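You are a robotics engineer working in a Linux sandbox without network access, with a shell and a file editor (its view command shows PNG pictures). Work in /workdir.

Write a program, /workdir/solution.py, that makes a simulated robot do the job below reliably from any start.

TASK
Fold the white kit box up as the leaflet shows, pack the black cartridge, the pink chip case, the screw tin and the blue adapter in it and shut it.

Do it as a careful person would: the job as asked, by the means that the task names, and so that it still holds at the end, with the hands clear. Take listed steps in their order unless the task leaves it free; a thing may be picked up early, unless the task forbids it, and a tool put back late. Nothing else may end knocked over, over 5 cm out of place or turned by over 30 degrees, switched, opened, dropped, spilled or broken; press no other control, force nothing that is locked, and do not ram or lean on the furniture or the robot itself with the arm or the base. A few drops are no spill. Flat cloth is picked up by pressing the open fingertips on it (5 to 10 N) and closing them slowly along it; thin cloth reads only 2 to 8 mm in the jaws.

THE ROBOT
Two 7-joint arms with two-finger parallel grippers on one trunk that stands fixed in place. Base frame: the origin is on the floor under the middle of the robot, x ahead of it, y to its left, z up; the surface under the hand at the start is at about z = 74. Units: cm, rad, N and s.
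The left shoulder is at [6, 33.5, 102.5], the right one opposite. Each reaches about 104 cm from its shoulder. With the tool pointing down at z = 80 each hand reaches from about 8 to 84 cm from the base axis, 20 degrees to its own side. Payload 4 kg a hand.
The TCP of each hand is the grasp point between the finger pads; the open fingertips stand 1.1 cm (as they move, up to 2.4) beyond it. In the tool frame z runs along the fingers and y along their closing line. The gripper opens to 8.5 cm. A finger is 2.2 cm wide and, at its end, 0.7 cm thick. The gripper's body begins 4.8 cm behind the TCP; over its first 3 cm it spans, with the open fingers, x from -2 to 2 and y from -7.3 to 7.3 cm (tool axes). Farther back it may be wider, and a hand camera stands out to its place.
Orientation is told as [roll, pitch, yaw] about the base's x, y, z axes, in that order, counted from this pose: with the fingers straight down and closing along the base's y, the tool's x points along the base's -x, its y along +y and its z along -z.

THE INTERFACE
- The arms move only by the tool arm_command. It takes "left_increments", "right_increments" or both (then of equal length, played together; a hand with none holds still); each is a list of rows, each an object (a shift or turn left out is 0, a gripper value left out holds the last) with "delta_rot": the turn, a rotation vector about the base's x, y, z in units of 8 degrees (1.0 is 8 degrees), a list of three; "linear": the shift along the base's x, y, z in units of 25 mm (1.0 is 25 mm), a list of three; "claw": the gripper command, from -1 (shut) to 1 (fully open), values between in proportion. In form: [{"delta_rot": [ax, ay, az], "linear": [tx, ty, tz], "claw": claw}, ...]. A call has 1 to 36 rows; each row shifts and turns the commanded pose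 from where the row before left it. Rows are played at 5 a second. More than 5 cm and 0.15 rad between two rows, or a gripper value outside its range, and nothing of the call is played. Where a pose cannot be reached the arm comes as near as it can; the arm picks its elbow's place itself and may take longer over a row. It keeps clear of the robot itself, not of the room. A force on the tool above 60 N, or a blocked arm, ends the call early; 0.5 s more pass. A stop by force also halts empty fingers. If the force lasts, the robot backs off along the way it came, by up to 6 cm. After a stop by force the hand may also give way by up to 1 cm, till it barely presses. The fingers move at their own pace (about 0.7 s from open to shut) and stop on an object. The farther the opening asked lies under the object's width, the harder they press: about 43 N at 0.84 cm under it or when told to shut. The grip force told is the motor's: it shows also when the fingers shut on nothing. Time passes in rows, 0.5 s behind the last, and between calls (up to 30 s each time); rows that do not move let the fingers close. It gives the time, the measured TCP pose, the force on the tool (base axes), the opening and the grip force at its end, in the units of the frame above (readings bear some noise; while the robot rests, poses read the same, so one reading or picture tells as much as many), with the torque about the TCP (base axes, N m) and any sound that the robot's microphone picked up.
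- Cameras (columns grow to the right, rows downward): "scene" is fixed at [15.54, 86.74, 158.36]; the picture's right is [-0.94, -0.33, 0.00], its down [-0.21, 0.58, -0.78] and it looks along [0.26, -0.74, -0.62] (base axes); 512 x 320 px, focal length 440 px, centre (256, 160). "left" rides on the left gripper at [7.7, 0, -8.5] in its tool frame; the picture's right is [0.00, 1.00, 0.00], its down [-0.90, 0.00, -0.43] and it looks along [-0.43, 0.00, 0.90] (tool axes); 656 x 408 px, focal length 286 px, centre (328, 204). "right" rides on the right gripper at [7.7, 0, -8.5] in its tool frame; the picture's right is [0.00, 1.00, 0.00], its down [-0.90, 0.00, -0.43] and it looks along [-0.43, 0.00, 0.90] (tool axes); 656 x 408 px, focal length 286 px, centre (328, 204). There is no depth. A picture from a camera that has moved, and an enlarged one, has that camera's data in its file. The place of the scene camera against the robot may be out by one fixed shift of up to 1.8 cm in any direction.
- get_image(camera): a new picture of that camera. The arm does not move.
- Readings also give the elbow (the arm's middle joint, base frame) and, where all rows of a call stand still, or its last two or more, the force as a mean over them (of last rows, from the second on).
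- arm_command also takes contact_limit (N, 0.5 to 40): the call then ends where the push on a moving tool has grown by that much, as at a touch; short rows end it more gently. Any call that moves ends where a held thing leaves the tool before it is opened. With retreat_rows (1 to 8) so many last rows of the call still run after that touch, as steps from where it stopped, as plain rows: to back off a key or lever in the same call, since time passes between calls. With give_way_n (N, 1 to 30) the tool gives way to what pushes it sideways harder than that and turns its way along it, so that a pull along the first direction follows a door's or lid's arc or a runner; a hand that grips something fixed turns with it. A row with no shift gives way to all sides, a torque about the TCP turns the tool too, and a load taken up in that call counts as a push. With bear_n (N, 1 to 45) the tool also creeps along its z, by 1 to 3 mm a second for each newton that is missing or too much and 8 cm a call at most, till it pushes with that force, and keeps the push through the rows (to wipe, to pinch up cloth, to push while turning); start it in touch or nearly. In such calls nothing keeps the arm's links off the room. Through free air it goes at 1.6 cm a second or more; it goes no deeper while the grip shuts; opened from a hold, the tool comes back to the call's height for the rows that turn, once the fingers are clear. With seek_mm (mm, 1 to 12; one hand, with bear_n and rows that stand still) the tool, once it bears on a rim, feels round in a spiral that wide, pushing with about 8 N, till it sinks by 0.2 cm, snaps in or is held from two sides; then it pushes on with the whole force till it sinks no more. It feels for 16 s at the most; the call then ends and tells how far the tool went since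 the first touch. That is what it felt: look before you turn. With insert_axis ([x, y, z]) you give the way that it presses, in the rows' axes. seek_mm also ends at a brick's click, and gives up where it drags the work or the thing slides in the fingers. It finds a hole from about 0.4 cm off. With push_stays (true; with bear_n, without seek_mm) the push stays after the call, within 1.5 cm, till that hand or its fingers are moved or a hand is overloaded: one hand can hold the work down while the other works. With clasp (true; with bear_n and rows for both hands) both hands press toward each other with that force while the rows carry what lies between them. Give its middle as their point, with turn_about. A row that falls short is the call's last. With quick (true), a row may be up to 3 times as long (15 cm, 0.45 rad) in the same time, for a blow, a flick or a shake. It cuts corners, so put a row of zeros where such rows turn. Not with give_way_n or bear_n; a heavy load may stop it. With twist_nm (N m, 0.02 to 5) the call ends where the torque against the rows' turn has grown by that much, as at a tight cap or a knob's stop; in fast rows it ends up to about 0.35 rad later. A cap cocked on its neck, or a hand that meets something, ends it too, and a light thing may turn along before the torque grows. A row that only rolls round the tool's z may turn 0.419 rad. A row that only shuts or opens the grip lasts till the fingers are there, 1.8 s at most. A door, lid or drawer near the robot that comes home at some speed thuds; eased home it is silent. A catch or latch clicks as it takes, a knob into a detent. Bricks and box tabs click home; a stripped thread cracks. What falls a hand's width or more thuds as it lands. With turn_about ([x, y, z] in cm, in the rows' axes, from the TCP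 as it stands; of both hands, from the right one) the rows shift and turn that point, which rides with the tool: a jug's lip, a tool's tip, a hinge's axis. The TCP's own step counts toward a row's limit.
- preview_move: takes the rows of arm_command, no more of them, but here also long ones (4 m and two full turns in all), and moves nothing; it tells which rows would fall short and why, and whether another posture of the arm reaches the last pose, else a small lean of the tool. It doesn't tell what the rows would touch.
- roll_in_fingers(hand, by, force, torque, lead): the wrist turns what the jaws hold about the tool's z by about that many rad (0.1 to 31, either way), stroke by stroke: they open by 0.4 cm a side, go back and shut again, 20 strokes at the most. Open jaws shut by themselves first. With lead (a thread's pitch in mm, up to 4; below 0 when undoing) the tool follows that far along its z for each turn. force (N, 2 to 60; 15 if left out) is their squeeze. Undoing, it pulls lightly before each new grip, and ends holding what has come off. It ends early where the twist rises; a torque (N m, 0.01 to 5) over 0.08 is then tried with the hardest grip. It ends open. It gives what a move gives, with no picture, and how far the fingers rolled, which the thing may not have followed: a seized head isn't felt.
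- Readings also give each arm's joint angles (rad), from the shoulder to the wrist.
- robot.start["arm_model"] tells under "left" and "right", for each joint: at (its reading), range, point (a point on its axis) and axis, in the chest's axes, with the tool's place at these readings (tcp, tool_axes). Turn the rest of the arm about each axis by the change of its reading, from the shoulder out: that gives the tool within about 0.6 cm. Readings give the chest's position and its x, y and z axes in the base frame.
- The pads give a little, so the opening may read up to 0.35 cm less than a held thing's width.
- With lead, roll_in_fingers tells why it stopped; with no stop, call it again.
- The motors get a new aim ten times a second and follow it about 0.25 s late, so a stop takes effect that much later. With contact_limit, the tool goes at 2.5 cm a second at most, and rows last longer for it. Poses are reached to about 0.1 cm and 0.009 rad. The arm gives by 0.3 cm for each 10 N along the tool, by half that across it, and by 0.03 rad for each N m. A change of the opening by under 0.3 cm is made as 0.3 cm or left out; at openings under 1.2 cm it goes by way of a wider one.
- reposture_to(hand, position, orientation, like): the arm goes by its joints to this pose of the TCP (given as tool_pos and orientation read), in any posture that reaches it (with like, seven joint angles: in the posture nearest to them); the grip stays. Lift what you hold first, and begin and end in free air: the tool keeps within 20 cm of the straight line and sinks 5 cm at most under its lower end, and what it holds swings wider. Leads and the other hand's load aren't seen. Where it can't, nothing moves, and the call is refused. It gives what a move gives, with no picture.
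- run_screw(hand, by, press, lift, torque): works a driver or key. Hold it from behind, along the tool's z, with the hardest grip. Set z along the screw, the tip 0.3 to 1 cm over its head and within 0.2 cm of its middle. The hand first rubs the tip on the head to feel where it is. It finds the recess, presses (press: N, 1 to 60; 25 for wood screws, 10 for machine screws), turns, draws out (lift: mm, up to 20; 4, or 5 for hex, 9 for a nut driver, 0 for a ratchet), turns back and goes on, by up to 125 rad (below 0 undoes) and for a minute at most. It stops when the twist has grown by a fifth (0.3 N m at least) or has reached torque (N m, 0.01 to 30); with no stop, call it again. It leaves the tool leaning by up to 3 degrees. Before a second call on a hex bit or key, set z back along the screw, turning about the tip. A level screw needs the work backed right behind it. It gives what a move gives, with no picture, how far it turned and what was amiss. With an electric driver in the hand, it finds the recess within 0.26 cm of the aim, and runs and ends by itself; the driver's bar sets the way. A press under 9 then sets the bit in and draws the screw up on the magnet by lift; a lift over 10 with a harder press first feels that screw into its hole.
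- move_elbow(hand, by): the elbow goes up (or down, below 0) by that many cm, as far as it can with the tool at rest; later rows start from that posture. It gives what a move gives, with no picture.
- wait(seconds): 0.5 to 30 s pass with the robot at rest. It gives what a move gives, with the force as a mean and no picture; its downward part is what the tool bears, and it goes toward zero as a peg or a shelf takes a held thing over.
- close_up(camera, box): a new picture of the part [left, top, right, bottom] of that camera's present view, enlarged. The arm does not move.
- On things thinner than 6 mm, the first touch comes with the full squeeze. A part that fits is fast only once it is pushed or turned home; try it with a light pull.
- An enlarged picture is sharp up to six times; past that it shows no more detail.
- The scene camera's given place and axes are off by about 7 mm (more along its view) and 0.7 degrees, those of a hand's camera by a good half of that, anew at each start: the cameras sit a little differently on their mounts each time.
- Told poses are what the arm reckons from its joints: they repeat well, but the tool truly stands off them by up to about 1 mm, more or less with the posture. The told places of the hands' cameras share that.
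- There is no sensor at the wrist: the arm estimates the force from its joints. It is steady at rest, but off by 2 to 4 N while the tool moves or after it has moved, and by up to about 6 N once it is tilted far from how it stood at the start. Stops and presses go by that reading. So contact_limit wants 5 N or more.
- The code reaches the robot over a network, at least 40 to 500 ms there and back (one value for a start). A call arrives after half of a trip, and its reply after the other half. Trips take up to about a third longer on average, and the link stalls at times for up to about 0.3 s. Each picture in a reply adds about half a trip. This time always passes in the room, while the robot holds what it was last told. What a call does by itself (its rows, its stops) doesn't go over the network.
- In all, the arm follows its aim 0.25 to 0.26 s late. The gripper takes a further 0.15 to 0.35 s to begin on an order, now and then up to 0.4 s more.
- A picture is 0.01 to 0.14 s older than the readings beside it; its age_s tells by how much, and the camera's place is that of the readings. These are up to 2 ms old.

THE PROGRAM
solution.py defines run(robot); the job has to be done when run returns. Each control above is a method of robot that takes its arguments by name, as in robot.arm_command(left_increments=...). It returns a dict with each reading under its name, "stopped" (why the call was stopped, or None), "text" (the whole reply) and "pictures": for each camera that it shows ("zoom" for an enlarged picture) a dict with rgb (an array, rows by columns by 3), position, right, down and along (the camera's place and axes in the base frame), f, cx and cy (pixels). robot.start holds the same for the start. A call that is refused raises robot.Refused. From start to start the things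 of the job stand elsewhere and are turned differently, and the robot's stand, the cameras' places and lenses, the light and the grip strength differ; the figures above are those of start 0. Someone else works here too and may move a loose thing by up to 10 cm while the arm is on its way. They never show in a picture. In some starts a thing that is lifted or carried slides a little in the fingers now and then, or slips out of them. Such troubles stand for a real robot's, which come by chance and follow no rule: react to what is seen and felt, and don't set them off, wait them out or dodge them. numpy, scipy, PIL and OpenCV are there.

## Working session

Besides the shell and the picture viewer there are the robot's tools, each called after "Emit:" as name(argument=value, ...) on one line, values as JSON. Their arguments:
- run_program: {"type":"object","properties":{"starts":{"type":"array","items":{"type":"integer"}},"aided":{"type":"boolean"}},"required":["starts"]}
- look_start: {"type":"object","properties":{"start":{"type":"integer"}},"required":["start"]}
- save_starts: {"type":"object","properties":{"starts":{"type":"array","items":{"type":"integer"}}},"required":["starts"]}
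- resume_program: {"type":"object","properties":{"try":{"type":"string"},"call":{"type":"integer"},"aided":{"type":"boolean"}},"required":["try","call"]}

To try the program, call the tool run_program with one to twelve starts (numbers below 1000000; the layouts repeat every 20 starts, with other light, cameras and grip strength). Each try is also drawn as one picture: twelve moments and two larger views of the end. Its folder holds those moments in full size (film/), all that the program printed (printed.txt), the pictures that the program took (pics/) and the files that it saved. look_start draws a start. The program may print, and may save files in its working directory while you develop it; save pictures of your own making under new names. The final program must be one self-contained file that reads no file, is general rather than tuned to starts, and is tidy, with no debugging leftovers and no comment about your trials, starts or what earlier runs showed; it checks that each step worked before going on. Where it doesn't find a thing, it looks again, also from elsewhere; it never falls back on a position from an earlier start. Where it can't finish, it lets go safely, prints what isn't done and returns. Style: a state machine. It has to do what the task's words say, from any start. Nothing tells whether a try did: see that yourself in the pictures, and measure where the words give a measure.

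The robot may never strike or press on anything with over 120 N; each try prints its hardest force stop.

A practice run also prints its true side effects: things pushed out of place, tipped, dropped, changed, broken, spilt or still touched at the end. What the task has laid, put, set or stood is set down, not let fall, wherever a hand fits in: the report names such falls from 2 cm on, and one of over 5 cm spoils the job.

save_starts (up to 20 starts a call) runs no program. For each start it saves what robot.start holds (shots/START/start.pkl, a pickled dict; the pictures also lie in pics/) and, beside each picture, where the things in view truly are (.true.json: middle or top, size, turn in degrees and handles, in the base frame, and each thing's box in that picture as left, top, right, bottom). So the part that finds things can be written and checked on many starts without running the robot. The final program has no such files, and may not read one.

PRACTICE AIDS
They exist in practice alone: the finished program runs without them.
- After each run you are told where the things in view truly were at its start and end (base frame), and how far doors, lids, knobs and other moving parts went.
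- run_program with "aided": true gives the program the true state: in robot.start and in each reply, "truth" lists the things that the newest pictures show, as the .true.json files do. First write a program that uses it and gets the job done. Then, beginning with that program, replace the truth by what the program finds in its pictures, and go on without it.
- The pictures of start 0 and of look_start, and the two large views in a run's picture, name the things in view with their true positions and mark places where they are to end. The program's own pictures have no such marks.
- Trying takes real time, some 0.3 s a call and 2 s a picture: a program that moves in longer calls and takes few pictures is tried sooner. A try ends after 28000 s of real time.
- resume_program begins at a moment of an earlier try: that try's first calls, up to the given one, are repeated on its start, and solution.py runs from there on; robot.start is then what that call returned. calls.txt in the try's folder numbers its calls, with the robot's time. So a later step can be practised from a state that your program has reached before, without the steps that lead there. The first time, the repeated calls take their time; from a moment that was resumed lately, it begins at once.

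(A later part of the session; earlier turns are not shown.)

```bash
cd /workdir && sed -n 500,900p solution.py
```

```text
    return np.clip((value - zero) / (one - zero), 0, 1)


def blurred(image, sigma):
    return cv2.GaussianBlur(image, (0, 0), sigma)


def unit(vector):
    return vector / np.maximum(length(vector), 1e-9)[..., None]


def turned_left(vector):
    return np.stack([-vector[..., 1], vector[..., 0]], -1)


def doubled(direction):
    """A unit vector at twice its angle, which is the same for a line's two directions."""
    x, y = direction[..., 0], direction[..., 1]
    return np.stack([x * x - y * y, 2 * x * y], -1)


def sample(image, pixels):
    """The image's values at these (column, row) places; zero outside."""
    flat = pixels.reshape(-1, 2).astype(np.float32)
    grid = np.concatenate([flat, np.zeros((1000 - len(flat) % 1000, 2), np.float32)]).reshape(-1, 1000, 2)
    values = cv2.remap(image, grid, None, cv2.INTER_LINEAR)
    return values.reshape((-1,) + image.shape[2:])[:len(flat)].reshape(pixels.shape[:-1] + image.shape[2:])


def colour_slopes(shades):
    """How the colours change along the columns and along the rows."""
    return [cv2.Sobel(shades, cv2.CV_32F, *order, scale=1 / 8) for order in ((1, 0), (0, 1))]


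def edge_energy(shades):
    """For each pixel the doubled direction across its edge, times the edge's energy, and that energy."""
    x, y = colour_slopes(shades)
    return np.dstack([(x * x - y * y).sum(2), (2 * x * y).sum(2), (x * x + y * y).sum(2)])


def edge_field(energy, sigma, faint=0.018):
    """The doubled direction across the strongest edge within about `sigma` pixels; near zero without one."""
    near = blurred(energy, sigma)
    return near[..., :2] / (near[..., 2:] + faint ** 2 * (0.35 + 0.65 / sigma))


def thin_edges(energy):
    """The doubled direction across the sharp edges, on lines one pixel wide; less for faint edges."""
    across = np.sqrt(length(energy[..., :2]))
    slopes = 2000 * across[..., None] * heading(bearing(energy) / 2)
    lines = cv2.Canny(*np.moveaxis(slopes.astype(np.int16), 2, 0), 15, 25, L2gradient=True) > 0
    return unit(energy[..., :2]) * (lines * ramp(across - 0.8 * blurred(across, 2.5), 0.006, 0.02))[..., None]


def within(outline, points):
    """Whether points lie inside a convex outline."""
    corners = np.array(outline, float)
    normals = turned_left(np.roll(corners, -1, 0) - corners)
    sides = points @ normals.T - np.sum(corners * normals, 1)
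    return np.all(sides > 0, -1) | np.all(sides < 0, -1)


def edge_marks(outline, spacing):
    """Points spread over the sides of an outline, and each side's direction."""
    points, directions = [], []
    for start, end in zip(np.array(outline, float), np.roll(outline, -1, 0)):
        count = int(np.ceil(length(end - start) / spacing))
        points += [start + (end - start) * (k + 0.5) / count for k in range(count)]
        directions += [unit(end - start)] * count
    return np.array(points), np.array(directions)


def make_box_marks():
    """Points on both faces of all cut edges and creases: panel, place and direction in the blank, whether on a crease."""
    marks = []
    for index, (name, (parent, _, _, outline)) in enumerate(PANELS.items()):
        for point, direction in zip(*edge_marks(outline, MARK_SPACING)):
            inward = turned_left(direction) * (1 if within(outline, point + 0.01 * turned_left(direction)) else -1)
            beyond = [other for other, panel in PANELS.items() if within(panel[3], point - 0.03 * inward)]
            if beyond in ([], [parent]):
                marks += [(index, [*(point + face * inward * len(beyond)), face], [*direction, 0], bool(beyond))
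                          for face in (CARD / 2, -CARD / 2)]
    return [np.array(column) for column in zip(*marks)]


MARK_PANEL, MARK_PLACE, MARK_DIRECTION, MARK_ON_CREASE = make_box_marks()


def box_marks(pose, angle):
    """Where the marks on the box's edges are in the base frame, and their directions."""
    turns, shifts = (np.array(column)[MARK_PANEL] for column in zip(*panel_frames(angle).values()))
    return (placed(pose, np.einsum('nij,nj->ni', turns, MARK_PLACE) + shifts),
            placed(np.multiply(pose, [0, 0, 1]), np.einsum('nij,nj->ni', turns, MARK_DIRECTION)))


def box_solids(box):
    """The corners of those panels that stand up."""
    corners = [placed(box.pose, np.array(PANELS[name][3]) @ turn[:, :2].T + shift)
               for name, (turn, shift) in panel_frames(box.angle).items()]
    return [panel for panel in corners if panel[:, 2].max() > 2]


def hidden_by_box(box, eye, points):
    """Whether a panel lies between these points and the eye."""
    points, eye = np.c_[local(box.pose, points), points[:, 2]], np.r_[local(box.pose, eye), eye[2]]
    hidden = np.zeros(len(points), bool)
    for name, (turn, shift) in panel_frames(box.angle).items():
        start, ray = (points - shift) @ turn, (eye - points) @ turn
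        share = (np.array([[0.1], [-0.1]]) - start[:, 2]) / (ray[:, 2] + 1e-9)
        crossing = start[:, :2] + share[..., None] * ray[:, :2]
        hidden |= np.any((share > 0) & (share < 1) & within(PANELS[name][3], crossing), 0)
    return hidden


def part_marks(name, pose, floor=0.0):
    """Points round a part's top and round its label in the base frame, and their directions."""
    corners = np.array([(1, 1), (-1, 1), (-1, -1), (1, -1)])
    outlines = [TIN_RIM] if name == ROUND_PART else [half * corners for half in TOPS[name][::2]]
    points, directions = (np.concatenate(column) for column in zip(*[edge_marks(outline, 0.45) for outline in outlines]))
    return (placed(pose, np.c_[points, np.full(len(points), floor + PARTS[name][0][2])]),
            placed(np.multiply(pose, [0, 0, 1]), np.c_[directions, np.zeros(len(points))]))


def hand_solids(arms, hand, own):
    """Corner points of convex solids that together cover a hand, as its `own` camera or the other one sees it."""
    half, tip = arms.gap(hand) / 2, tip_beyond_tcp(arms.gap(hand))
    point, axes = arms.tcp(hand)
    solids = [[(x * wide, side * y, z) for x in (-1, 1) for wide, y, z in section] for side in (-1, 1) for section in (
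        [(1.5, half - 0.35, tip + 0.35), (1.5, half + 1.1, tip + 0.35), (1.5, half - 0.35, tip - 4.2),
         (1.2, half + 1.7, tip - 0.6), (1.2, half + 1.7, tip - 4.2)],
        [(1.5, half - 0.2, tip - 3.9), (1.5, half + 3.1, tip - 4.2), (2.2, 0.3, -7.5), (1.6, 6.8, -7.0)])]
    if not own:
        solids += [[(x, y, z) for x in (-5, 10.5) for y in (-4.8, 4.8) for z in (-7.5, -34)]]
    return [point + np.array(solid) @ axes.T for solid in solids]


class View:
    """A picture from a hand's camera, with what is read from it."""

    def __init__(self, hand, picture, mount, wood):
        self.hand, self.mount = hand, mount
        self.eye = np.array(picture['position']) - [0, 0, TABLE]
        self.axes = np.array([picture['right'], picture['down'], picture['along']])
        self.focus, self.centre = picture['f'], np.array([picture['cx'], picture['cy']]) - 0.5
        red, green, blue = np.moveaxis(np.log(blurred(picture['rgb'].astype(np.float32), 0.7) + 8), 2, 0)
        self.tint = blurred(np.dstack([red - green, blue - green]), 0.7)
        light = (red + green + blue) / 3
        self.shades = np.dstack([np.log(np.exp(light) + 25), 1.2 * self.tint])
        self.energy = blurred(edge_energy(self.shades), 0.6)
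        self.lines = thin_edges(self.energy)
        self.fields = {}
        self.clear = np.zeros(light.shape, np.float32)
        self.clear[4:-4, 4:-4] = 1
        self.light = light - np.percentile(light, 70)
        self.glare = ramp(np.exp(red) - 8, 244, 252)
        self.balance(wood)

    def balance(self, wood):
        """Sort the pixels by their colour, as compared with the table's. In glare a thing may be redder than it shows."""
        a, b = np.moveaxis(self.tint - np.float32(wood), 2, 0)
        redder = a + 0.3 * self.glare
        pinks = [ramp(b, 0.1, 0.18) * ramp(r + b, 0.18, 0.28) * ramp(r, -0.16, -0.08) * ramp(self.light, -1.2, -0.9)
                 for r in (a, redder)]
        wooden = ramp(a, 0.15, 0.09) * ramp(redder, -0.15, -0.09) * ramp(np.abs(b), 0.19, 0.12)
        pale = ramp(b, 0.06, 0.14) * ramp(b, 0.58, 0.5) * ramp(a, 0, -0.06) * ramp(a, -0.46, -0.38)
        self.colours = dict(zip(COLOURS, (wooden * ramp(self.light, -1.5, -1.2), pale * ramp(self.light, -1.0, -0.7), *pinks,
                                          ramp(a, 0.14, 0.26) * ramp(a - b, -0.1, 0.05), ramp(b, 0.45, 0.55))))

    def in_camera(self, points):
        turn = Rotation.from_rotvec(np.radians(self.mount[3:])).as_matrix()
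        return ((points - self.eye) @ self.axes.T - self.mount[:3]) @ turn

    def project(self, points):
        seen = self.in_camera(points)
        return self.centre + self.focus * seen[..., :2] / np.maximum(seen[..., 2:], 0.05)

    def clear_of(self, solids):
        """The part of the picture that these solids leave free."""
        clear = self.clear.copy()
        for corners in solids:
            if self.in_camera(corners)[:, 2].min() > 0.5:
                cv2.fillConvexPoly(clear, cv2.convexHull(self.project(corners).astype(np.int32)), 0)
        return clear

    def shows(self, points):
        return (sample(self.clear, self.project(points)) > 0.99) & (self.in_camera(points)[..., 2] > 3)

    def overlooks(self, place):
        """Whether this place on the table is seen from near by and well from above."""
        return length(place[:2] - self.eye[:2]) < min(1.3 * self.eye[2], 35)

    def normals(self, points, directions):
        return unit(turned_left(self.project(points + 0.05 * directions) - self.project(points)))

    def evidence(self, points, directions, sigma):
        """Near 1 where the picture has an edge of this direction within about `sigma` pixels, else near 0."""
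        if sigma not in self.fields:
            self.fields[sigma] = blurred(self.lines * self.clear[..., None], sigma) * 2.5 * sigma
        field = sample(self.fields[sigma], self.project(points))
        agreement = np.sum(field * doubled(self.normals(points, directions)), -1)
        return np.clip(agreement, 0, 1)

    def shares(self, points, directions):
        """A weight for each mark such that a piece of an edge in the picture counts once, however many marks lie on it."""
        pixels = self.project(points).astype(np.float32)
        spans = self.project(points + MARK_SPACING * directions).astype(np.float32) - pixels
        size, along = length(spans), unit(spans)
        ahead, aside = (np.abs(axes @ pixels.T - np.sum(axes * pixels, 1)[:, None]) for axes in (along, turned_left(along)))
        overlap = ramp(ahead, size[:, None] + 0.1, 0) * ramp(aside, 5, 1.5) * (along @ along.T) ** 4
        return length(np.cross(directions, unit(points - self.eye))) / np.maximum(overlap.sum(1), 1)

    def nearest_edges(self, points, directions, reach):
        """For each point the normal in the picture, the pixel of the best edge within `reach`, and how clear it is."""
        pixels, normals = self.project(points), self.normals(points, directions)
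        steps = np.arange(-2 * reach - 1, 2 * reach + 1.1, 0.5)
        energy = sample(self.energy, pixels[:, None] + steps[:, None] * normals[:, None])
        across = np.sqrt(np.maximum(np.sum(energy[..., :2] * doubled(normals)[:, None], -1), 0))
        before, middle, after = across[:, :-2], across[:, 1:-1], across[:, 2:]
        merit = (middle >= np.maximum(before, after)) * middle / (middle + 0.03) * np.exp(-0.5 * (steps[1:-1] / reach) ** 2)
        best = np.arange(len(points)), merit.argmax(1)
        between = 0.25 * (after - before)[best] / np.maximum((2 * middle - before - after)[best], 1e-6)
        found = pixels + (steps[1:-1][best[1]] + np.clip(between, -0.25, 0.25))[:, None] * normals
        return normals, found, (merit[best] > 0) * ramp(middle[best], 0.008, 0.035)

    def held_top(self, name, sag, margin):
        """The edges on a held part's top as seen from above, if it hangs `sag` lower than it was gripped."""
        width, _, height = PARTS[name][0]
        level = self.eye[2] + CAMERA[2] - tip_beyond_tcp(width) - GRIP_HEIGHT + height - sag
        along, across = (np.arange(-half, half, 0.05) for half in (1.7 + margin, width / 2 - 0.25 + margin / 6))
        grid = np.dstack(np.meshgrid(CAMERA[0] + along, across, level))
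        return sample(np.sqrt(self.energy[..., 2]), self.project(placed([*self.eye[:2], bearing(self.axes[2])], grid)))


class Map:
    """What the views show at one height over a part of the table, as seen from above."""

    def __init__(self, views, middle, half_size, cell, height, solids=()):
        steps = [np.arange(-half, half, cell) + centre for centre, half in zip(middle, half_size)]
        self.cell, self.points = cell, np.stack(np.meshgrid(*steps, indexing='ij'), -1)
        points = np.dstack([self.points, np.full(self.points.shape[:2], height)])
        total, weight = np.zeros(points.shape[:2] + (len(COLOURS) + 3,), np.float32), np.zeros(points.shape[:2], np.float32)
        for view in views:
            pixels, ray = view.project(points), view.eye - points
            seen = (sample(view.clear_of(solids), pixels) > 0.99) & (view.in_camera(points)[..., 2] > 3)
            share = cv2.erode(seen.astype(np.float32), np.ones((5, 5))) * (ray[..., 2] / length(ray)) ** 3 / ray[..., 2]
            energy = edge_energy(blurred(sample(view.shades, pixels), 0.7))
            layers = [sample(view.colours[colour], pixels) for colour in COLOURS]
            total += share[..., None] * np.dstack(layers + [edge_field(energy, 1.3, 0.025)[..., ::-1] * [1, -1],
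                                                            ramp(np.sqrt(blurred(energy[..., 2], 1.0)), 0.02, 0.06)])
            weight += share
        self.layers = dict(zip(COLOURS + ('skew edge', 'straight edge', 'busy'),
                               np.moveaxis(total / np.maximum(weight, 1e-9)[..., None], 2, 0)))
        self.layers['seen'] = (weight > 0).astype(np.float32)

    def mean(self, layer, offsets, factors=1.0):
        """For each cell the mean of a layer over these offsets from it, as far as they are seen."""
        cells = np.round(offsets[:, :2] / self.cell).astype(int)
        size = np.abs(cells).max()

        def total(image, weights):
            kernel = np.zeros((2 * size + 1,) * 2, np.float32)
            np.add.at(kernel, tuple((cells + size).T), weights)
            return cv2.filter2D(image, -1, kernel, borderType=cv2.BORDER_CONSTANT)
        return total(self.layers[layer], factors) / np.maximum(total(self.layers['seen'], 1.0), 0.5 * len(cells))

    def mean_edge(self, offsets, directions):
        straight, skew = doubled(turned_left(directions[:, :2])).T
        return self.mean('straight edge', offsets, straight) + self.mean('skew edge', offsets, skew)

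    def best(self, score, turns):
        """The five poses (x, y, turn), well apart, at which `score(turn)` is highest, each with its score."""
        scores = np.array([score(np.array([0, 0, turn])) for turn in turns])
        peaks, found = scores.max(0), []
        for _ in range(5):
            cell = np.unravel_index(peaks.argmax(), peaks.shape)
            found.append((np.r_[self.points[cell], turns[scores[:, cell[0], cell[1]].argmax()]], peaks[cell]))
            peaks[length(self.points - self.points[cell]) < 3] = 0
        return found

    def find_blank(self):
        outline, directions = (column[~MARK_ON_CREASE] for column in box_marks((0, 0, 0), Box().angle))
        spots = area_points([(-20, 32, 16)], 1.0)
        inside = np.any([within(panel[3], spots) for panel in PANELS.values()], 0)

        def score(pose):
            card, around = placed(pose, spots[inside]), placed(pose, spots[~inside])
            return (self.mean('pale', card) - self.mean('wood', card) + 0.3 * self.mean('wood', around)
                    + self.mean_edge(placed(pose, outline), placed(pose, directions)))
        return self.best(score, np.arange(-180, 180, 4.0))[0]

    def find_part(self, name):
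        if name == ROUND_PART:
            return self.find_tin()
        top, colour, label, label_colour = TOPS[name]
        spots = area_points([(-top[0], top[0], top[1])], 0.2)
        on_label = np.all(np.abs(spots) < np.subtract(label, 0.15), 1)
        on_top = np.any(np.abs(spots) > np.add(label, 0.15), 1) & np.all(np.abs(spots) < np.subtract(top, 0.1), 1)
        zones = [(label_colour, on_label), ('busy', on_label)] + [(colour, on_top)] * bool(colour)

        def score(pose):
            likeness = np.prod([ramp(self.mean(layer, placed(pose, spots[zone])), 0.1, 0.7) for layer, zone in zones], 0)
            return likeness * self.mean_edge(*part_marks(name, pose))
        return self.best(score, np.arange(0, 180, 15.0))

    def find_tin(self):
        """The tin mirrors the room, so it is known by its round rim, with print inside it and calm round about."""
        ring = heading(np.arange(0, 360, 10.0))
        coloured = sum(self.mean(colour, 1.8 * ring) for colour in ('pink', 'red', 'blue'))
        likeness = (ramp(self.mean('busy', 0.5 * ring), 0.1, 0.5) * ramp(coloured, 0.5, 0.2)
                    * ramp(self.mean('busy', 3.2 * ring), 1.0, 0.5) * ramp(self.mean('wood', 3.4 * ring), -0.6, 0.4))
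        return self.best(lambda pose: likeness * self.mean_edge(*part_marks(ROUND_PART, pose)), [0.0])


class Match:
    """The marks on a thing's edges, as they are placed by some values that are adjusted to a few views."""

    def __init__(self, views, box):
        self.views, self.box = views, box

    def marks(self):
        return box_marks(self.box.pose, self.box.angle)

    def visible(self, view, points, chosen=True):
        shown = chosen & view.shows(points)
        shown[shown] = ~hidden_by_box(self.box, view.eye, points[shown])
        return shown

    def tally(self, sigma=1.5):
        """How many marks are found on the pictures' edges, and how many should be."""
        points, directions = self.marks()
        found = count = 0.0
        for view in self.views:
            shown = self.visible(view, points)
            shares = view.shares(points[shown], directions[shown])
            found += shares @ view.evidence(points[shown], directions[shown], sigma)
            count += shares.sum()
        return found, count

    def quality(self, sigma=1.5):
        found, count = self.tally(sigma)
        return found / max(count, 1)

    def fit(self, adopt, values, spread, reaches=(3, 2, 1.5, 1.2), trust=0.05):
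        """Have `adopt` take over the values that put the marks on the edges; each may change by about its `spread`."""
        start, values = np.array(values, float), np.array(values, float)
        for reach in reaches:
            points, directions = self.marks()
            shown = [self.visible(view, points) for view in self.views]
            edges = [view.nearest_edges(points[chosen], directions[chosen], reach)
                     for view, chosen in zip(self.views, shown)]

            def misses(trial):
                adopt(trial)
                moved = self.marks()[0]
                return np.concatenate([np.sum((view.project(moved[chosen]) - found) * normals, -1)
                                       for view, chosen, (normals, found, _) in zip(self.views, shown, edges)])
            miss, step = misses(values), np.zeros(len(values))
            slopes = np.transpose([misses(values + nudge) - miss for nudge in 0.01 * np.eye(len(values))]) / 0.01
            clearness = np.concatenate([edge[2] for edge in edges])
            for _ in range(4):
                weight = trust * clearness / (1 + (2 * (miss + slopes @ step) / reach) ** 2) ** 2
                step = -np.linalg.solve((slopes.T * weight) @ slopes + np.diag(1 / np.square(spread)),
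                                        slopes.T @ (weight * miss) + (values - start) / np.square(spread))
            values = values + step
            adopt(values)


class BoxMatch(Match):
    BY_CHANCE = 0.2     # the evidence from which on a mark speaks for a match
    CURLS = along_path([(0, 0), (44, 8), (44, 76), (88, 91)], 4)    # wall top and inner wall, as they spring back
    CHAINS = {('front wall', 'wall top', 'inner wall'): [(front, *curl) for front, curl in product(range(0, 91, 3), CURLS)],
              ('back wall', 'lid'): list(product(range(0, 91, 3), range(0, 95, 2)))}

    def __init__(self, views, pose, angle):
        super().__init__(views, Box(pose, angle))

    def visible(self, view, points):
        bent = np.abs([self.box.angle[name] for name in PANELS])[MARK_PANEL] > 25
        return super().visible(view, points, bent | ~MARK_ON_CREASE)

    def score(self, sigma=1.5):
        found, count = self.tally(sigma)
        return found - self.BY_CHANCE * count

    def search_pose(self, shift=1.5, turn=6.0, count=11, sigma=3):
        """Try shifts and turns up to these sizes about the middle of what is in view."""
        points, directions = self.marks()
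        shown = [np.flatnonzero(self.visible(view, points))[::3] for view in self.views]
        if sum(map(len, shown)):
            middle = np.r_[points[np.concatenate(shown), :2].mean(0), 0]
            shares = np.stack(np.meshgrid(*[np.linspace(-1, 1, count)] * 3), -1).reshape(count, -1, 1, 3)
            steps = shares * [shift, shift, turn]
            scores = [sum(view.evidence(placed(group + middle, points[chosen] - middle),
                                        placed(group * [0, 0, 1], directions[chosen]), sigma).sum(1)
                          for view, chosen in zip(self.views, shown)) for group in steps]
            step = steps.reshape(-1, 3)[np.argmax(scores * (1 - 0.05 * length(shares[:, :, 0])))]
            self.box.pose = placed(step + middle, self.box.pose - middle) + [0, 0, step[2]]

    def search_chain(self, chain):
        """Search creases that hang on one another together: first roughly, by the marks on their own panels."""
        own = np.isin(MARK_PANEL, [list(PANELS).index(name) for name in chain])
```

```bash
cd /workdir && sed -n 900,1300p solution.py
```

```text
        own = np.isin(MARK_PANEL, [list(PANELS).index(name) for name in chain])
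        angles = [{**self.box.angle, **dict(zip(chain, trial))} for trial in self.CHAINS[chain]]
        points, directions = np.moveaxis([np.array(box_marks(self.box.pose, angle))[:, own] for angle in angles], 1, 0)
        rough = sum(np.sum((view.evidence(points, directions, 3) - self.BY_CHANCE) * view.shows(points), 1)
                    for view in self.views)
        matches = [self] + [BoxMatch(self.views, self.box.pose, angles[index]) for index in np.argsort(-rough)[:40]]
        self.box = max(matches, key=lambda match: match.score(2) + 2 * (match is self)).box

    def search_creases(self, names):
        for chain in self.CHAINS:
            if set(chain) <= set(names):
                self.search_chain(chain)
        for name in names:
            angle, scores = self.box.angle, []
            trials = np.r_[angle[name], np.arange(-30 * ('ear' in name), 112, 1.5 if name in ('back wall', 'lid') else 3.5)]
            for angle[name] in trials:
                scores.append(self.score(2) - 2 * ramp(abs(angle[name] - trials[0]), 0, 30))
            angle[name] = trials[np.argmax(scores)]

    def refine(self, creases=()):
        def adopt(values):
            self.box.pose = values[:3]
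            self.box.angle.update(zip(creases, values[3:]))
        self.fit(adopt, np.r_[self.box.pose, [self.box.angle[name] for name in creases]],
                 [0.25, 0.25, 0.8] + [3] * len(creases))

    def calibrate(self, mounts):
        """Adjust the pose together with the way the cameras sit on the hands."""
        def adopt(values):
            self.box.pose = values[:3]
            mounts['left'][:], mounts['right'][:] = values[3:].reshape(2, 6)
        self.fit(adopt, np.r_[self.box.pose, mounts['left'], mounts['right']], [1, 1, 3] + [0.3] * 12,
                 (6, 5, 4, 3, 2, 1.5, 1.2, 1), trust=0.3)


class PartMatch(Match):
    def __init__(self, views, box, name, pose, floor):
        super().__init__(views, box)
        self.name, self.pose, self.floor = name, pose, floor

    def marks(self):
        return part_marks(self.name, self.pose, self.floor)

    def refine(self):
        def adopt(values):
            self.pose = values
        self.fit(adopt, self.pose, [0.3, 0.3, 8], (5, 3, 2, 1.5), trust=0.3)


class Table:
    """Where the table ends, and where it is covered by things that are not the job's."""

    def __init__(self):
        self.front = self.map = self.covered = None
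        self.things = np.zeros((0, 3))

    def note(self, views, box, parts):
        if self.front is None:
            self.front = placed(box.pose, box.points())[:, 0].min()
        self.map = Map(views, *WORKPLACE, 0.5, 0.0, box_solids(box))
        points, layers = self.map.points, self.map.layers
        ours = area_distance(footprint(box), local(box.pose, points)) < 1
        for part in parts.values():
            ours |= length(points - part[:2]) < 5
        self.covered = (blurred(layers['wood'], 1.5) < 0.4) & (points[..., 0] > self.front) & ~ours
        inner = cv2.erode(self.covered.astype(np.uint8), np.ones((7, 7))) > 0
        standing = points[inner & (layers['busy'] > 0.4)][::2]
        self.things = np.c_[standing, np.full(len(standing), 5.0)]

    def taken(self, points):
        cells = np.round((points[..., :2] - self.map.points[0, 0]) / self.map.cell).astype(int)
        return self.covered[tuple(np.moveaxis(np.clip(cells, 0, np.subtract(self.covered.shape, 1)), -1, 0))]


class Eyes:
    """Keeps the box and the parts where the hands' cameras show them."""

    # x, y (toward the hand's own side), azimuth and lean of the poses from which the table is surveyed
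    SURVEY = ((36, 20, 180, 0), (60, 16, 180, -5), (48, 22, 90, 0), (56, 20, 0, -10))
    ASIDE = (0, 12, -6)     # how much farther to the side these poses are from one survey to the next
    DOUBTFUL, LOST = 0.68, 0.4      # a match of less quality may be a wrong one, and is none

    def __init__(self, robot, arms, box):
        self.robot, self.arms, self.box = robot, arms, box
        self.mounts = {hand: np.zeros(6) for hand in HANDS}
        self.wood = dict.fromkeys(HANDS, WOOD)
        self.parts, self.in_sight, self.table = {}, set(), Table()
        self.surveys = 0

    def views(self, hands=HANDS):
        views = []
        for hand in hands:
            view = View(hand, self.robot.get_image(camera=hand)['pictures'][hand], self.mounts[hand], self.wood[hand])
            view.clear = view.clear_of(hand_solids(self.arms, hand, True) + hand_solids(self.arms, OTHER[hand], False))
            views.append(view)
        return views

    def survey(self):
        """Look over the whole table; while a part is missing, once more from other places."""
        for _ in self.ASIDE:
            aside, views = self.ASIDE[self.surveys % len(self.ASIDE)], []
            self.surveys += 1
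            for x, y, azimuth, lean in self.SURVEY:
                poses = {hand: (x, SIDE[hand] * (y + aside), 24, SIDE[hand] * azimuth, lean, 0) for hand in HANDS}
                self.arms.travel(poses, 24, 0)
                views += self.views()
            self.take_stock(views)
            if len(self.parts) == len(PARTS):
                break

    def take_stock(self, views):
        if self.box.pose is None:
            self.find_blank(views)
        else:
            self.find_box(views)
        self.in_sight = set()
        for name in PARTS:
            self.follow_part(views, name, everywhere=True)
        self.table.note(views, self.box, self.parts)

    def learn_wood(self, views):
        """The table's colour as each camera shows it: the warmest of the colours that cover much of the pictures."""
        for hand in HANDS:
            own = [view for view in views if view.hand == hand]
            tints = np.concatenate([view.tint[(view.clear > 0) & (view.light > -0.6)][::20] for view in own])
            tints = tints[length(tints - WOOD) < 0.4]
            warmth = tints[:, 0] - tints[:, 1]
            self.wood[hand] = np.median(tints[warmth >= np.percentile(warmth, 60)], 0)
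            for radius in (0.15, 0.12, 0.08):
                self.wood[hand] = np.median(tints[length(tints - self.wood[hand]) < radius], 0)
            for view in own:
                view.balance(self.wood[hand])

    def find_blank(self, views):
        self.learn_wood(views)
        match = BoxMatch(views, Map(views, *WORKPLACE, 0.6, CARD).find_blank()[0], self.box.angle)
        match.search_pose()
        match.calibrate(self.mounts)
        self.adopt(match)

    def find_box(self, views):
        match = BoxMatch(views, self.box.pose, self.box.angle)
        match.search_pose(13, 45, 31, sigma=5)
        match.search_pose()
        match.refine()
        match.search_creases([name for name in CREASES if not (self.box.front_locked() and name in LOCKED)])
        match.refine(CREASES)
        self.adopt(match)

    def follow_box(self, views, expected, widely=False):
        """Take the best of three guesses: all is as expected, or nearly so, or the creases are nearly as they were."""
        box, creases = self.box, [name for name in CREASES if name in expected]
        guesses = [({**box.angle, **expected}, moved) for moved in (False, True)] + [(box.angle, True)] * bool(expected)
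        matches = []
        for angle, moved in guesses:
            match = BoxMatch(views, box.pose, angle)
            if moved and widely:
                match.search_pose(4, 20, 19, sigma=4)
            if moved:
                match.search_pose()
            match.refine(creases)
            match.search_creases(creases * moved)
            match.refine(creases)
            matches.append((match.score() - 3 * moved, match))
        best = max(matches, key=lambda pair: pair[0])[1]
        if expected and not widely and best.quality(3) < self.DOUBTFUL:
            self.follow_box(views, expected, widely=True)
        elif expected or best.tally()[1] > 25:
            self.adopt(best)

    def adopt(self, match):
        if match.quality(3) < self.LOST:
            raise Trouble('the box is not seen where it should be')
        self.move_box(match.box.pose)
        self.box.angle = {**match.box.angle, **(LOCKED if match.box.front_locked() else {})}

    def move_box(self, pose):
        """What lies in the box moves with it."""
        for name, part in self.parts.items():
            if self.box.holds(part):
                self.parts[name] = np.r_[placed(pose, local(self.box.pose, part)), part[2] + pose[2] - self.box.pose[2]]
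        self.box.pose = pose

    def find_part(self, views, name, region, least, floor=0.0):
        """The pose of a part that matches with at `least` this merit in a region (middle, half size), or None."""
        scene = Map(views, *region, 0.2, floor + PARTS[name][0][2], box_solids(self.box))
        others = [self.parts[other][:2] for other in self.in_sight - {name}]
        best = least, None
        for pose, score in scene.find_part(name):
            if score > 0.15 and all(length(pose[:2] - other) > 3 for other in others):
                match = PartMatch(views, self.box, name, pose, floor)
                match.refine()
                best = max(best, (np.sqrt(score) * match.quality(), match.pose), key=lambda pair: pair[0])
        return best[1]

    def follow_part(self, views, name, everywhere=False):
        """Look for a part at its last place and, if it is not there, round about."""
        last, pose = self.parts.get(name), None
        least = 0.42 if name == ROUND_PART else 0.3     # other round things are easily taken for the tin
        if last is not None:
            match = PartMatch(views, self.box, name, last, CARD * self.box.holds(last))
            near = [view for view in views if view.overlooks(last) and match.visible(view, match.marks()[0]).mean() > 0.7]
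            if not near:
                return
            pose = self.find_part(near, name, (last[:2], (4, 4)), 0.75 * least, match.floor)
        if pose is None:
            pose = self.find_part(views, name, WORKPLACE if everywhere else (last[:2], (16, 16)), least)
            if pose is not None and not everywhere and self.table.taken(pose[:2] + 3 * TIN_RIM).mean() > 0.6:
                return
        if pose is not None:
            self.parts[name] = pose
            self.in_sight.add(name)
        elif everywhere and last is not None and not self.box.holds(last):
            del self.parts[name]

    def look(self, expected=None):
        """Bring the box and the parts up to date; `expected` holds the angles of creases that have been worked on."""
        views = self.views()
        self.follow_box(views, expected or {})
        self.in_sight = set()
        for name in list(self.parts):
            self.follow_part(views, name)

    def sag(self, name, gripped):
        """How far a held part has slid down in the fingers since this view of it; the most if it is not recognised."""
        view, = self.views([gripped.hand])
        sags, pattern = np.arange(0, 1.25, 0.1), gripped.held_top(name, 0, 0)
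        likeness = [cv2.matchTemplate(view.held_top(name, sag, 1.2), pattern, cv2.TM_CCOEFF_NORMED).max() for sag in sags]
        return sags[np.argmax(likeness) if max(likeness) > 0.5 else -1]
# ------------------------------------------------------------------------------------ planning

HOVER = 12.0            # fingertips travel at this height while the lid is down
HIGH_HOVER = 22.0       # and at this one while it is up
LOOKING_HEIGHT = 5.45   # a held part waits at this height outside the box
CROSSING_HEIGHT = 6.2   # and goes over the wall at this one
ARM_ROOM = 12.0         # between the middle lines of the two arms
SWING_LEAN, PRESS_LEAN = -20.0, -30.0   # keep a hand that works on a wing clear of the flap

# A job for both hands on one line: the line's origin (u, v) and direction in the box frame, then pairs of
# poses (distance along the line, height, lean, distance to its left, turn) of the pushing hand and of the holding one.
LINES = {'front wall': ((0, 0, 180), [((18.7, HOVER, 0), (-4.6, HOVER, 0)), ((19.5, 0, 0), (-4.6, 0, 20)),
                                      ((12, 5, 0), (-4.6, 0, 20)), ((3.2, 2, 0), (-4.6, 0, 20)),
                                      ((7, HOVER, 0), (-4.6, HOVER, 20))]),
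         'lid flap': ((FLAP_U, 0, 0), [((5.6, HOVER, 0), (-9.6, HOVER, 0)), ((5.8, 0, 0), (-9.6, 0, 20)),
                                       ((0, 2, 0), (-9.6, 0, 20))]),
         'lid': ((0, 0, 0), [((31, HOVER, 0), (-8, HOVER, 0)), ((31, 0, 0), (-7.8, 4, 30)), ((15.5, 2, 35), (-7.8, 4, 30)),
                             ((15.3, 12, 25), (-7.8, 4, 30))]),
         'shutting': ((0, 0, 0), [((18, HIGH_HOVER, 0), (-9, HIGH_HOVER, 0)), ((15.4, 4, 35), (-7.8, 4, 30)),
                                  ((7.5, 5, 10), (-7, 5, 0))])}
for _side in HANDS:
    _foot = (0, SIDE[_side] * FLOOR_V, SIDE[_side] * 90)
    LINES[_side + ' side'] = (_foot, [((6.5, HOVER, 0), (-9.3, HOVER, 0)), ((6.6, 0, 0), (-9.2, 0, 25)),
                                      ((-1.5, 2, 0), (-9.2, 0, 25))])
    LINES[_side + ' ears'] = (_foot, [((4.1, HOVER, 0), (-9.3, HOVER, 0))] + [
        ((along, z, 8, end * across), (-9.2, 0, 25)) for end in (1, -1)
        for along, z, across in ((3.4, 8, 10.3), (1, 1.4, 11.4), (-3.9, 1.4, 8))])
    LINES[_side + ' lid wing'] = (_foot, [((2, HIGH_HOVER, 0, -11 * SIDE[_side], 180), (-9.3, HIGH_HOVER, 0))] + [
        ((along, 13, SWING_LEAN if turn > 0 else PRESS_LEAN, -u * SIDE[_side], 180 + turn * SIDE[_side]), (-9.2, 0, 25))
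        for along, u, turn in ((4, 11, -20), (2, 10, 12), (1.3, 8.7, 44), (0.2, 8, 76), (-1.2, 8, 108))])
TRAY_LINES = ('left ears', 'right ears', 'front wall')
LID_LINES = ('lid flap', 'lid', 'packing', 'shutting')
WING_LINES = ('left lid wing', 'right lid wing', 'packing')
GATES = [(-2.5, 14.5), (-2.5, -14.5), (-13.0, 0.0)]     # where a part may be lifted to go over a wall

# Areas are lists of rectangles (u from, u to, half width).
TRAY_AREA = [(-11, 13, 10.3)]
LID_AREA = [(12, 25, 12.5), (25, 29.5, 8.5)]
BLANK_AREA = [(-17.5, 13, 13.5)] + LID_AREA
SIDE_FINGER_AREA = [(-1.8, 1.8, 16.6)]
FRONT_FINGER_AREA = [(-20.3, -16, 2)]
LID_FINGER_AREA = [(5, 15, 12.5), (29, 33, 2.2)]
HAND_AREA = [(-6, 1, 18), (29, 36, 4)]      # to be kept clear of things that are not the job's


def line_pose(box_pose, line, along, z, lean=0.0, across=0.0, facing=0.0):
    """The pose of a shut hand on a line, its camera standing out along it (or back, with facing 180)."""
    box_pose = np.asarray(box_pose, float)
    point = placed(box_pose, placed(line, (along, across, z)))
    azimuth = box_pose[..., 2] + line[2] + facing
    return np.concatenate([point, np.stack([azimuth, lean + 0 * azimuth, 0 * azimuth], -1)], -1)


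def footprint(box):
    return TRAY_AREA + LID_AREA * int(box.lid_down()) if box.front_locked() else BLANK_AREA


def area_points(area, spacing=2.0):
    grids = [np.meshgrid(np.linspace(first, last, int((last - first) / spacing) + 2),
                         np.linspace(-half, half, int(2 * half / spacing) + 2)) for first, last, half in area]
    return np.concatenate([np.stack(grid, -1).reshape(-1, 2) for grid in grids])


def area_distance(area, points):
    """From points (u, v) to the nearest of an area's rectangles."""
    u, v = points[..., 0], np.abs(points[..., 1])
    return np.min([np.hypot(np.maximum(np.maximum(first - u, u - last), 0), np.maximum(v - half, 0))
                   for first, last, half in area], 0)


def part_outline(name, pose):
    """Points round a part's top; its pose's turn is the direction of its length."""
    width, size, height = PARTS[name][0]
    ring = heading(np.arange(0, 361, 45.0))
    if name != ROUND_PART:
        ring = np.round(ring)
    return placed(pose, along_path(np.c_[ring * [size / 2, width / 2], np.full(9, height)], 1.0))


def clearance(poses, points, held=0.0):
    """Least room between these points and an upright hand that comes down into each of these poses.

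    `held` is the length of a part between the fingers.
    """
    poses = np.atleast_2d(poses)[:, None]
    x, y = np.moveaxis(local(poses[..., [0, 1, 3]], points), -1, 0)
    y, half, rise = np.abs(y), poses[..., 5] / 2, points[:, 2] - poses[..., 2]
    # from which height on, x from and to, half width
    solids = [(-0.1, -FINGER, FINGER, half + 1.3), (2.8, -2, 2, half + 2.3), (5.5, -2, 2, 7.3), (10, -5.3, 10.3, 4.6)]
    solids += [(-0.7, -held / 2, held / 2, half + 0.45)] * (held > 0)
    room = [np.where(rise > z, np.maximum(np.maximum(first - x, x - last), y - wide), 99) for z, first, last, wide in solids]
    return np.min(room, (0, 2))


def upright_grips(name, part, for_packing):
    """For each way to take a part: the width gripped, and the hand's pose with its fingers wide open and less so."""
    for offset in range(0, 360, 30 if name == ROUND_PART else 180 if for_packing else 90):
        width = PARTS[name][0][offset // 90 % 2]
        yield width, [np.r_[part[:2], GRIP_HEIGHT, part[2] + offset, 0, width + spare] for spare in (2.2, 1.3)]


def follow_part(grip, name, part):
    """A planned grip, moved to where the part is now seen."""
    turn = 0 if name == ROUND_PART else wrap(part[2] - grip[3], 90)
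    return altered(grip, x=part[0], y=part[1], azimuth=grip[3] + turn)


class Planner:
    """Chooses hands, grips, ways and places by what the arms can reach and by what stands about."""

    def __init__(self, arms, box, parts, table):
        self.arms, self.box, self.parts, self.table = arms, box, parts, table

    def effort(self, box_pose, name):
        """How awkward a job is with the left hand pushing, and with the right."""
        if name == 'packing':
            poses = np.array([line_pose(box_pose, (*slot, 180), 0, 6) for _, slot in PARTS.values()])
            return np.array([sum(self.arms.strain(hand, poses).max(0) for hand in HANDS)] * 2)
        line, pairs = LINES[name]
        costs = []
        for pusher in HANDS:
            holder = OTHER[pusher]
            poses = {pusher: np.array([line_pose(box_pose, line, *key) for key, _ in pairs]),
                     holder: np.array([line_pose(box_pose, line, *key, facing=180) for _, key in pairs])}
            crossing = (wrist_of(poses['right'][1]) - wrist_of(poses['left'][1]))[..., 1]
            costs.append(sum(self.arms.strain(hand, poses[hand]).max(0) for hand in HANDS)
                         + 2 * np.maximum(ARM_ROOM - room_between(poses).min(0), 0)
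                         + 0.2 * np.maximum(40 - roll_room(pusher, poses[pusher]).min(0), 0) * ('wing' in name)
                         + 0.2 * np.maximum(crossing - 4, 0) + 0.002 * crossing)
        return np.array(costs)

    def pusher(self, name):
        return HANDS[self.effort(self.box.pose, name).argmin()]

    def awkwardness(self, hand, poses):
        return np.max(self.arms.strain(hand, poses) + 0.05 * np.maximum(35 - roll_room(hand, poses), 0))

    def in_the_way(self, name, goal, finger_area):
        """Whether a loose part lies where the box slides to its goal, or where the fingers then work."""
        box, outline = self.box, part_outline(name, self.parts[name])

        def touches(area, pose):
            return area_distance(area, local(pose[..., None, :], outline)).min(-1) < 0.1
        slides = length(goal - box.pose) > 0
        passed = [touches(footprint(box), box.pose + share * (goal - box.pose)) & slides for share in (0.25, 0.5, 0.75, 1)]
        worked_on = [touches(finger_area, goal)] if finger_area else []
        return np.any(passed + worked_on, 0) & (not box.holds(self.parts[name]))

    def blocking(self, goal, finger_area):
        return [name for name in self.parts if self.in_the_way(name, goal, finger_area)]

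    def hemmed_in(self):
        """The loose parts that the box leaves a hand no room to take."""
        points = placed(self.box.pose, self.box.points())
        return [name for name, part in self.parts.items() if not self.box.holds(part)
                and clearance([grips[-1] for _, grips in upright_grips(name, part, False)], points).max() < 0.3]

    def lies_badly(self, name):
        """Whether a part has to be laid elsewhere before it can be taken in the way that packing needs."""
        for_packing, anyhow = (self.grip(name, self.gates(), packing)[0] for packing in (True, False))
        return for_packing > max(anyhow + 1, 4)

    def box_pose(self, lines, finger_area, shunned=()):
        """The nearest pose of the box in which these lines are in easy reach and have room, away from `shunned` parts."""
        box = self.box
        if not shunned and all(self.effort(box.pose, name).min() < 1 for name in lines):
            return box.pose
        steps = np.meshgrid(np.arange(-21, 12.1, 1.5), np.arange(-22, 22.1, 2.0), np.arange(-84, 84.1, 7.0))
        steps = np.stack(steps, -1).reshape(-1, 3)
        goals = box.pose + steps
        stays = length(steps) == 0
        cost = 0.1 * length(steps[:, :2]) + 0.04 * np.abs(steps[:, 2]) - stays
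```

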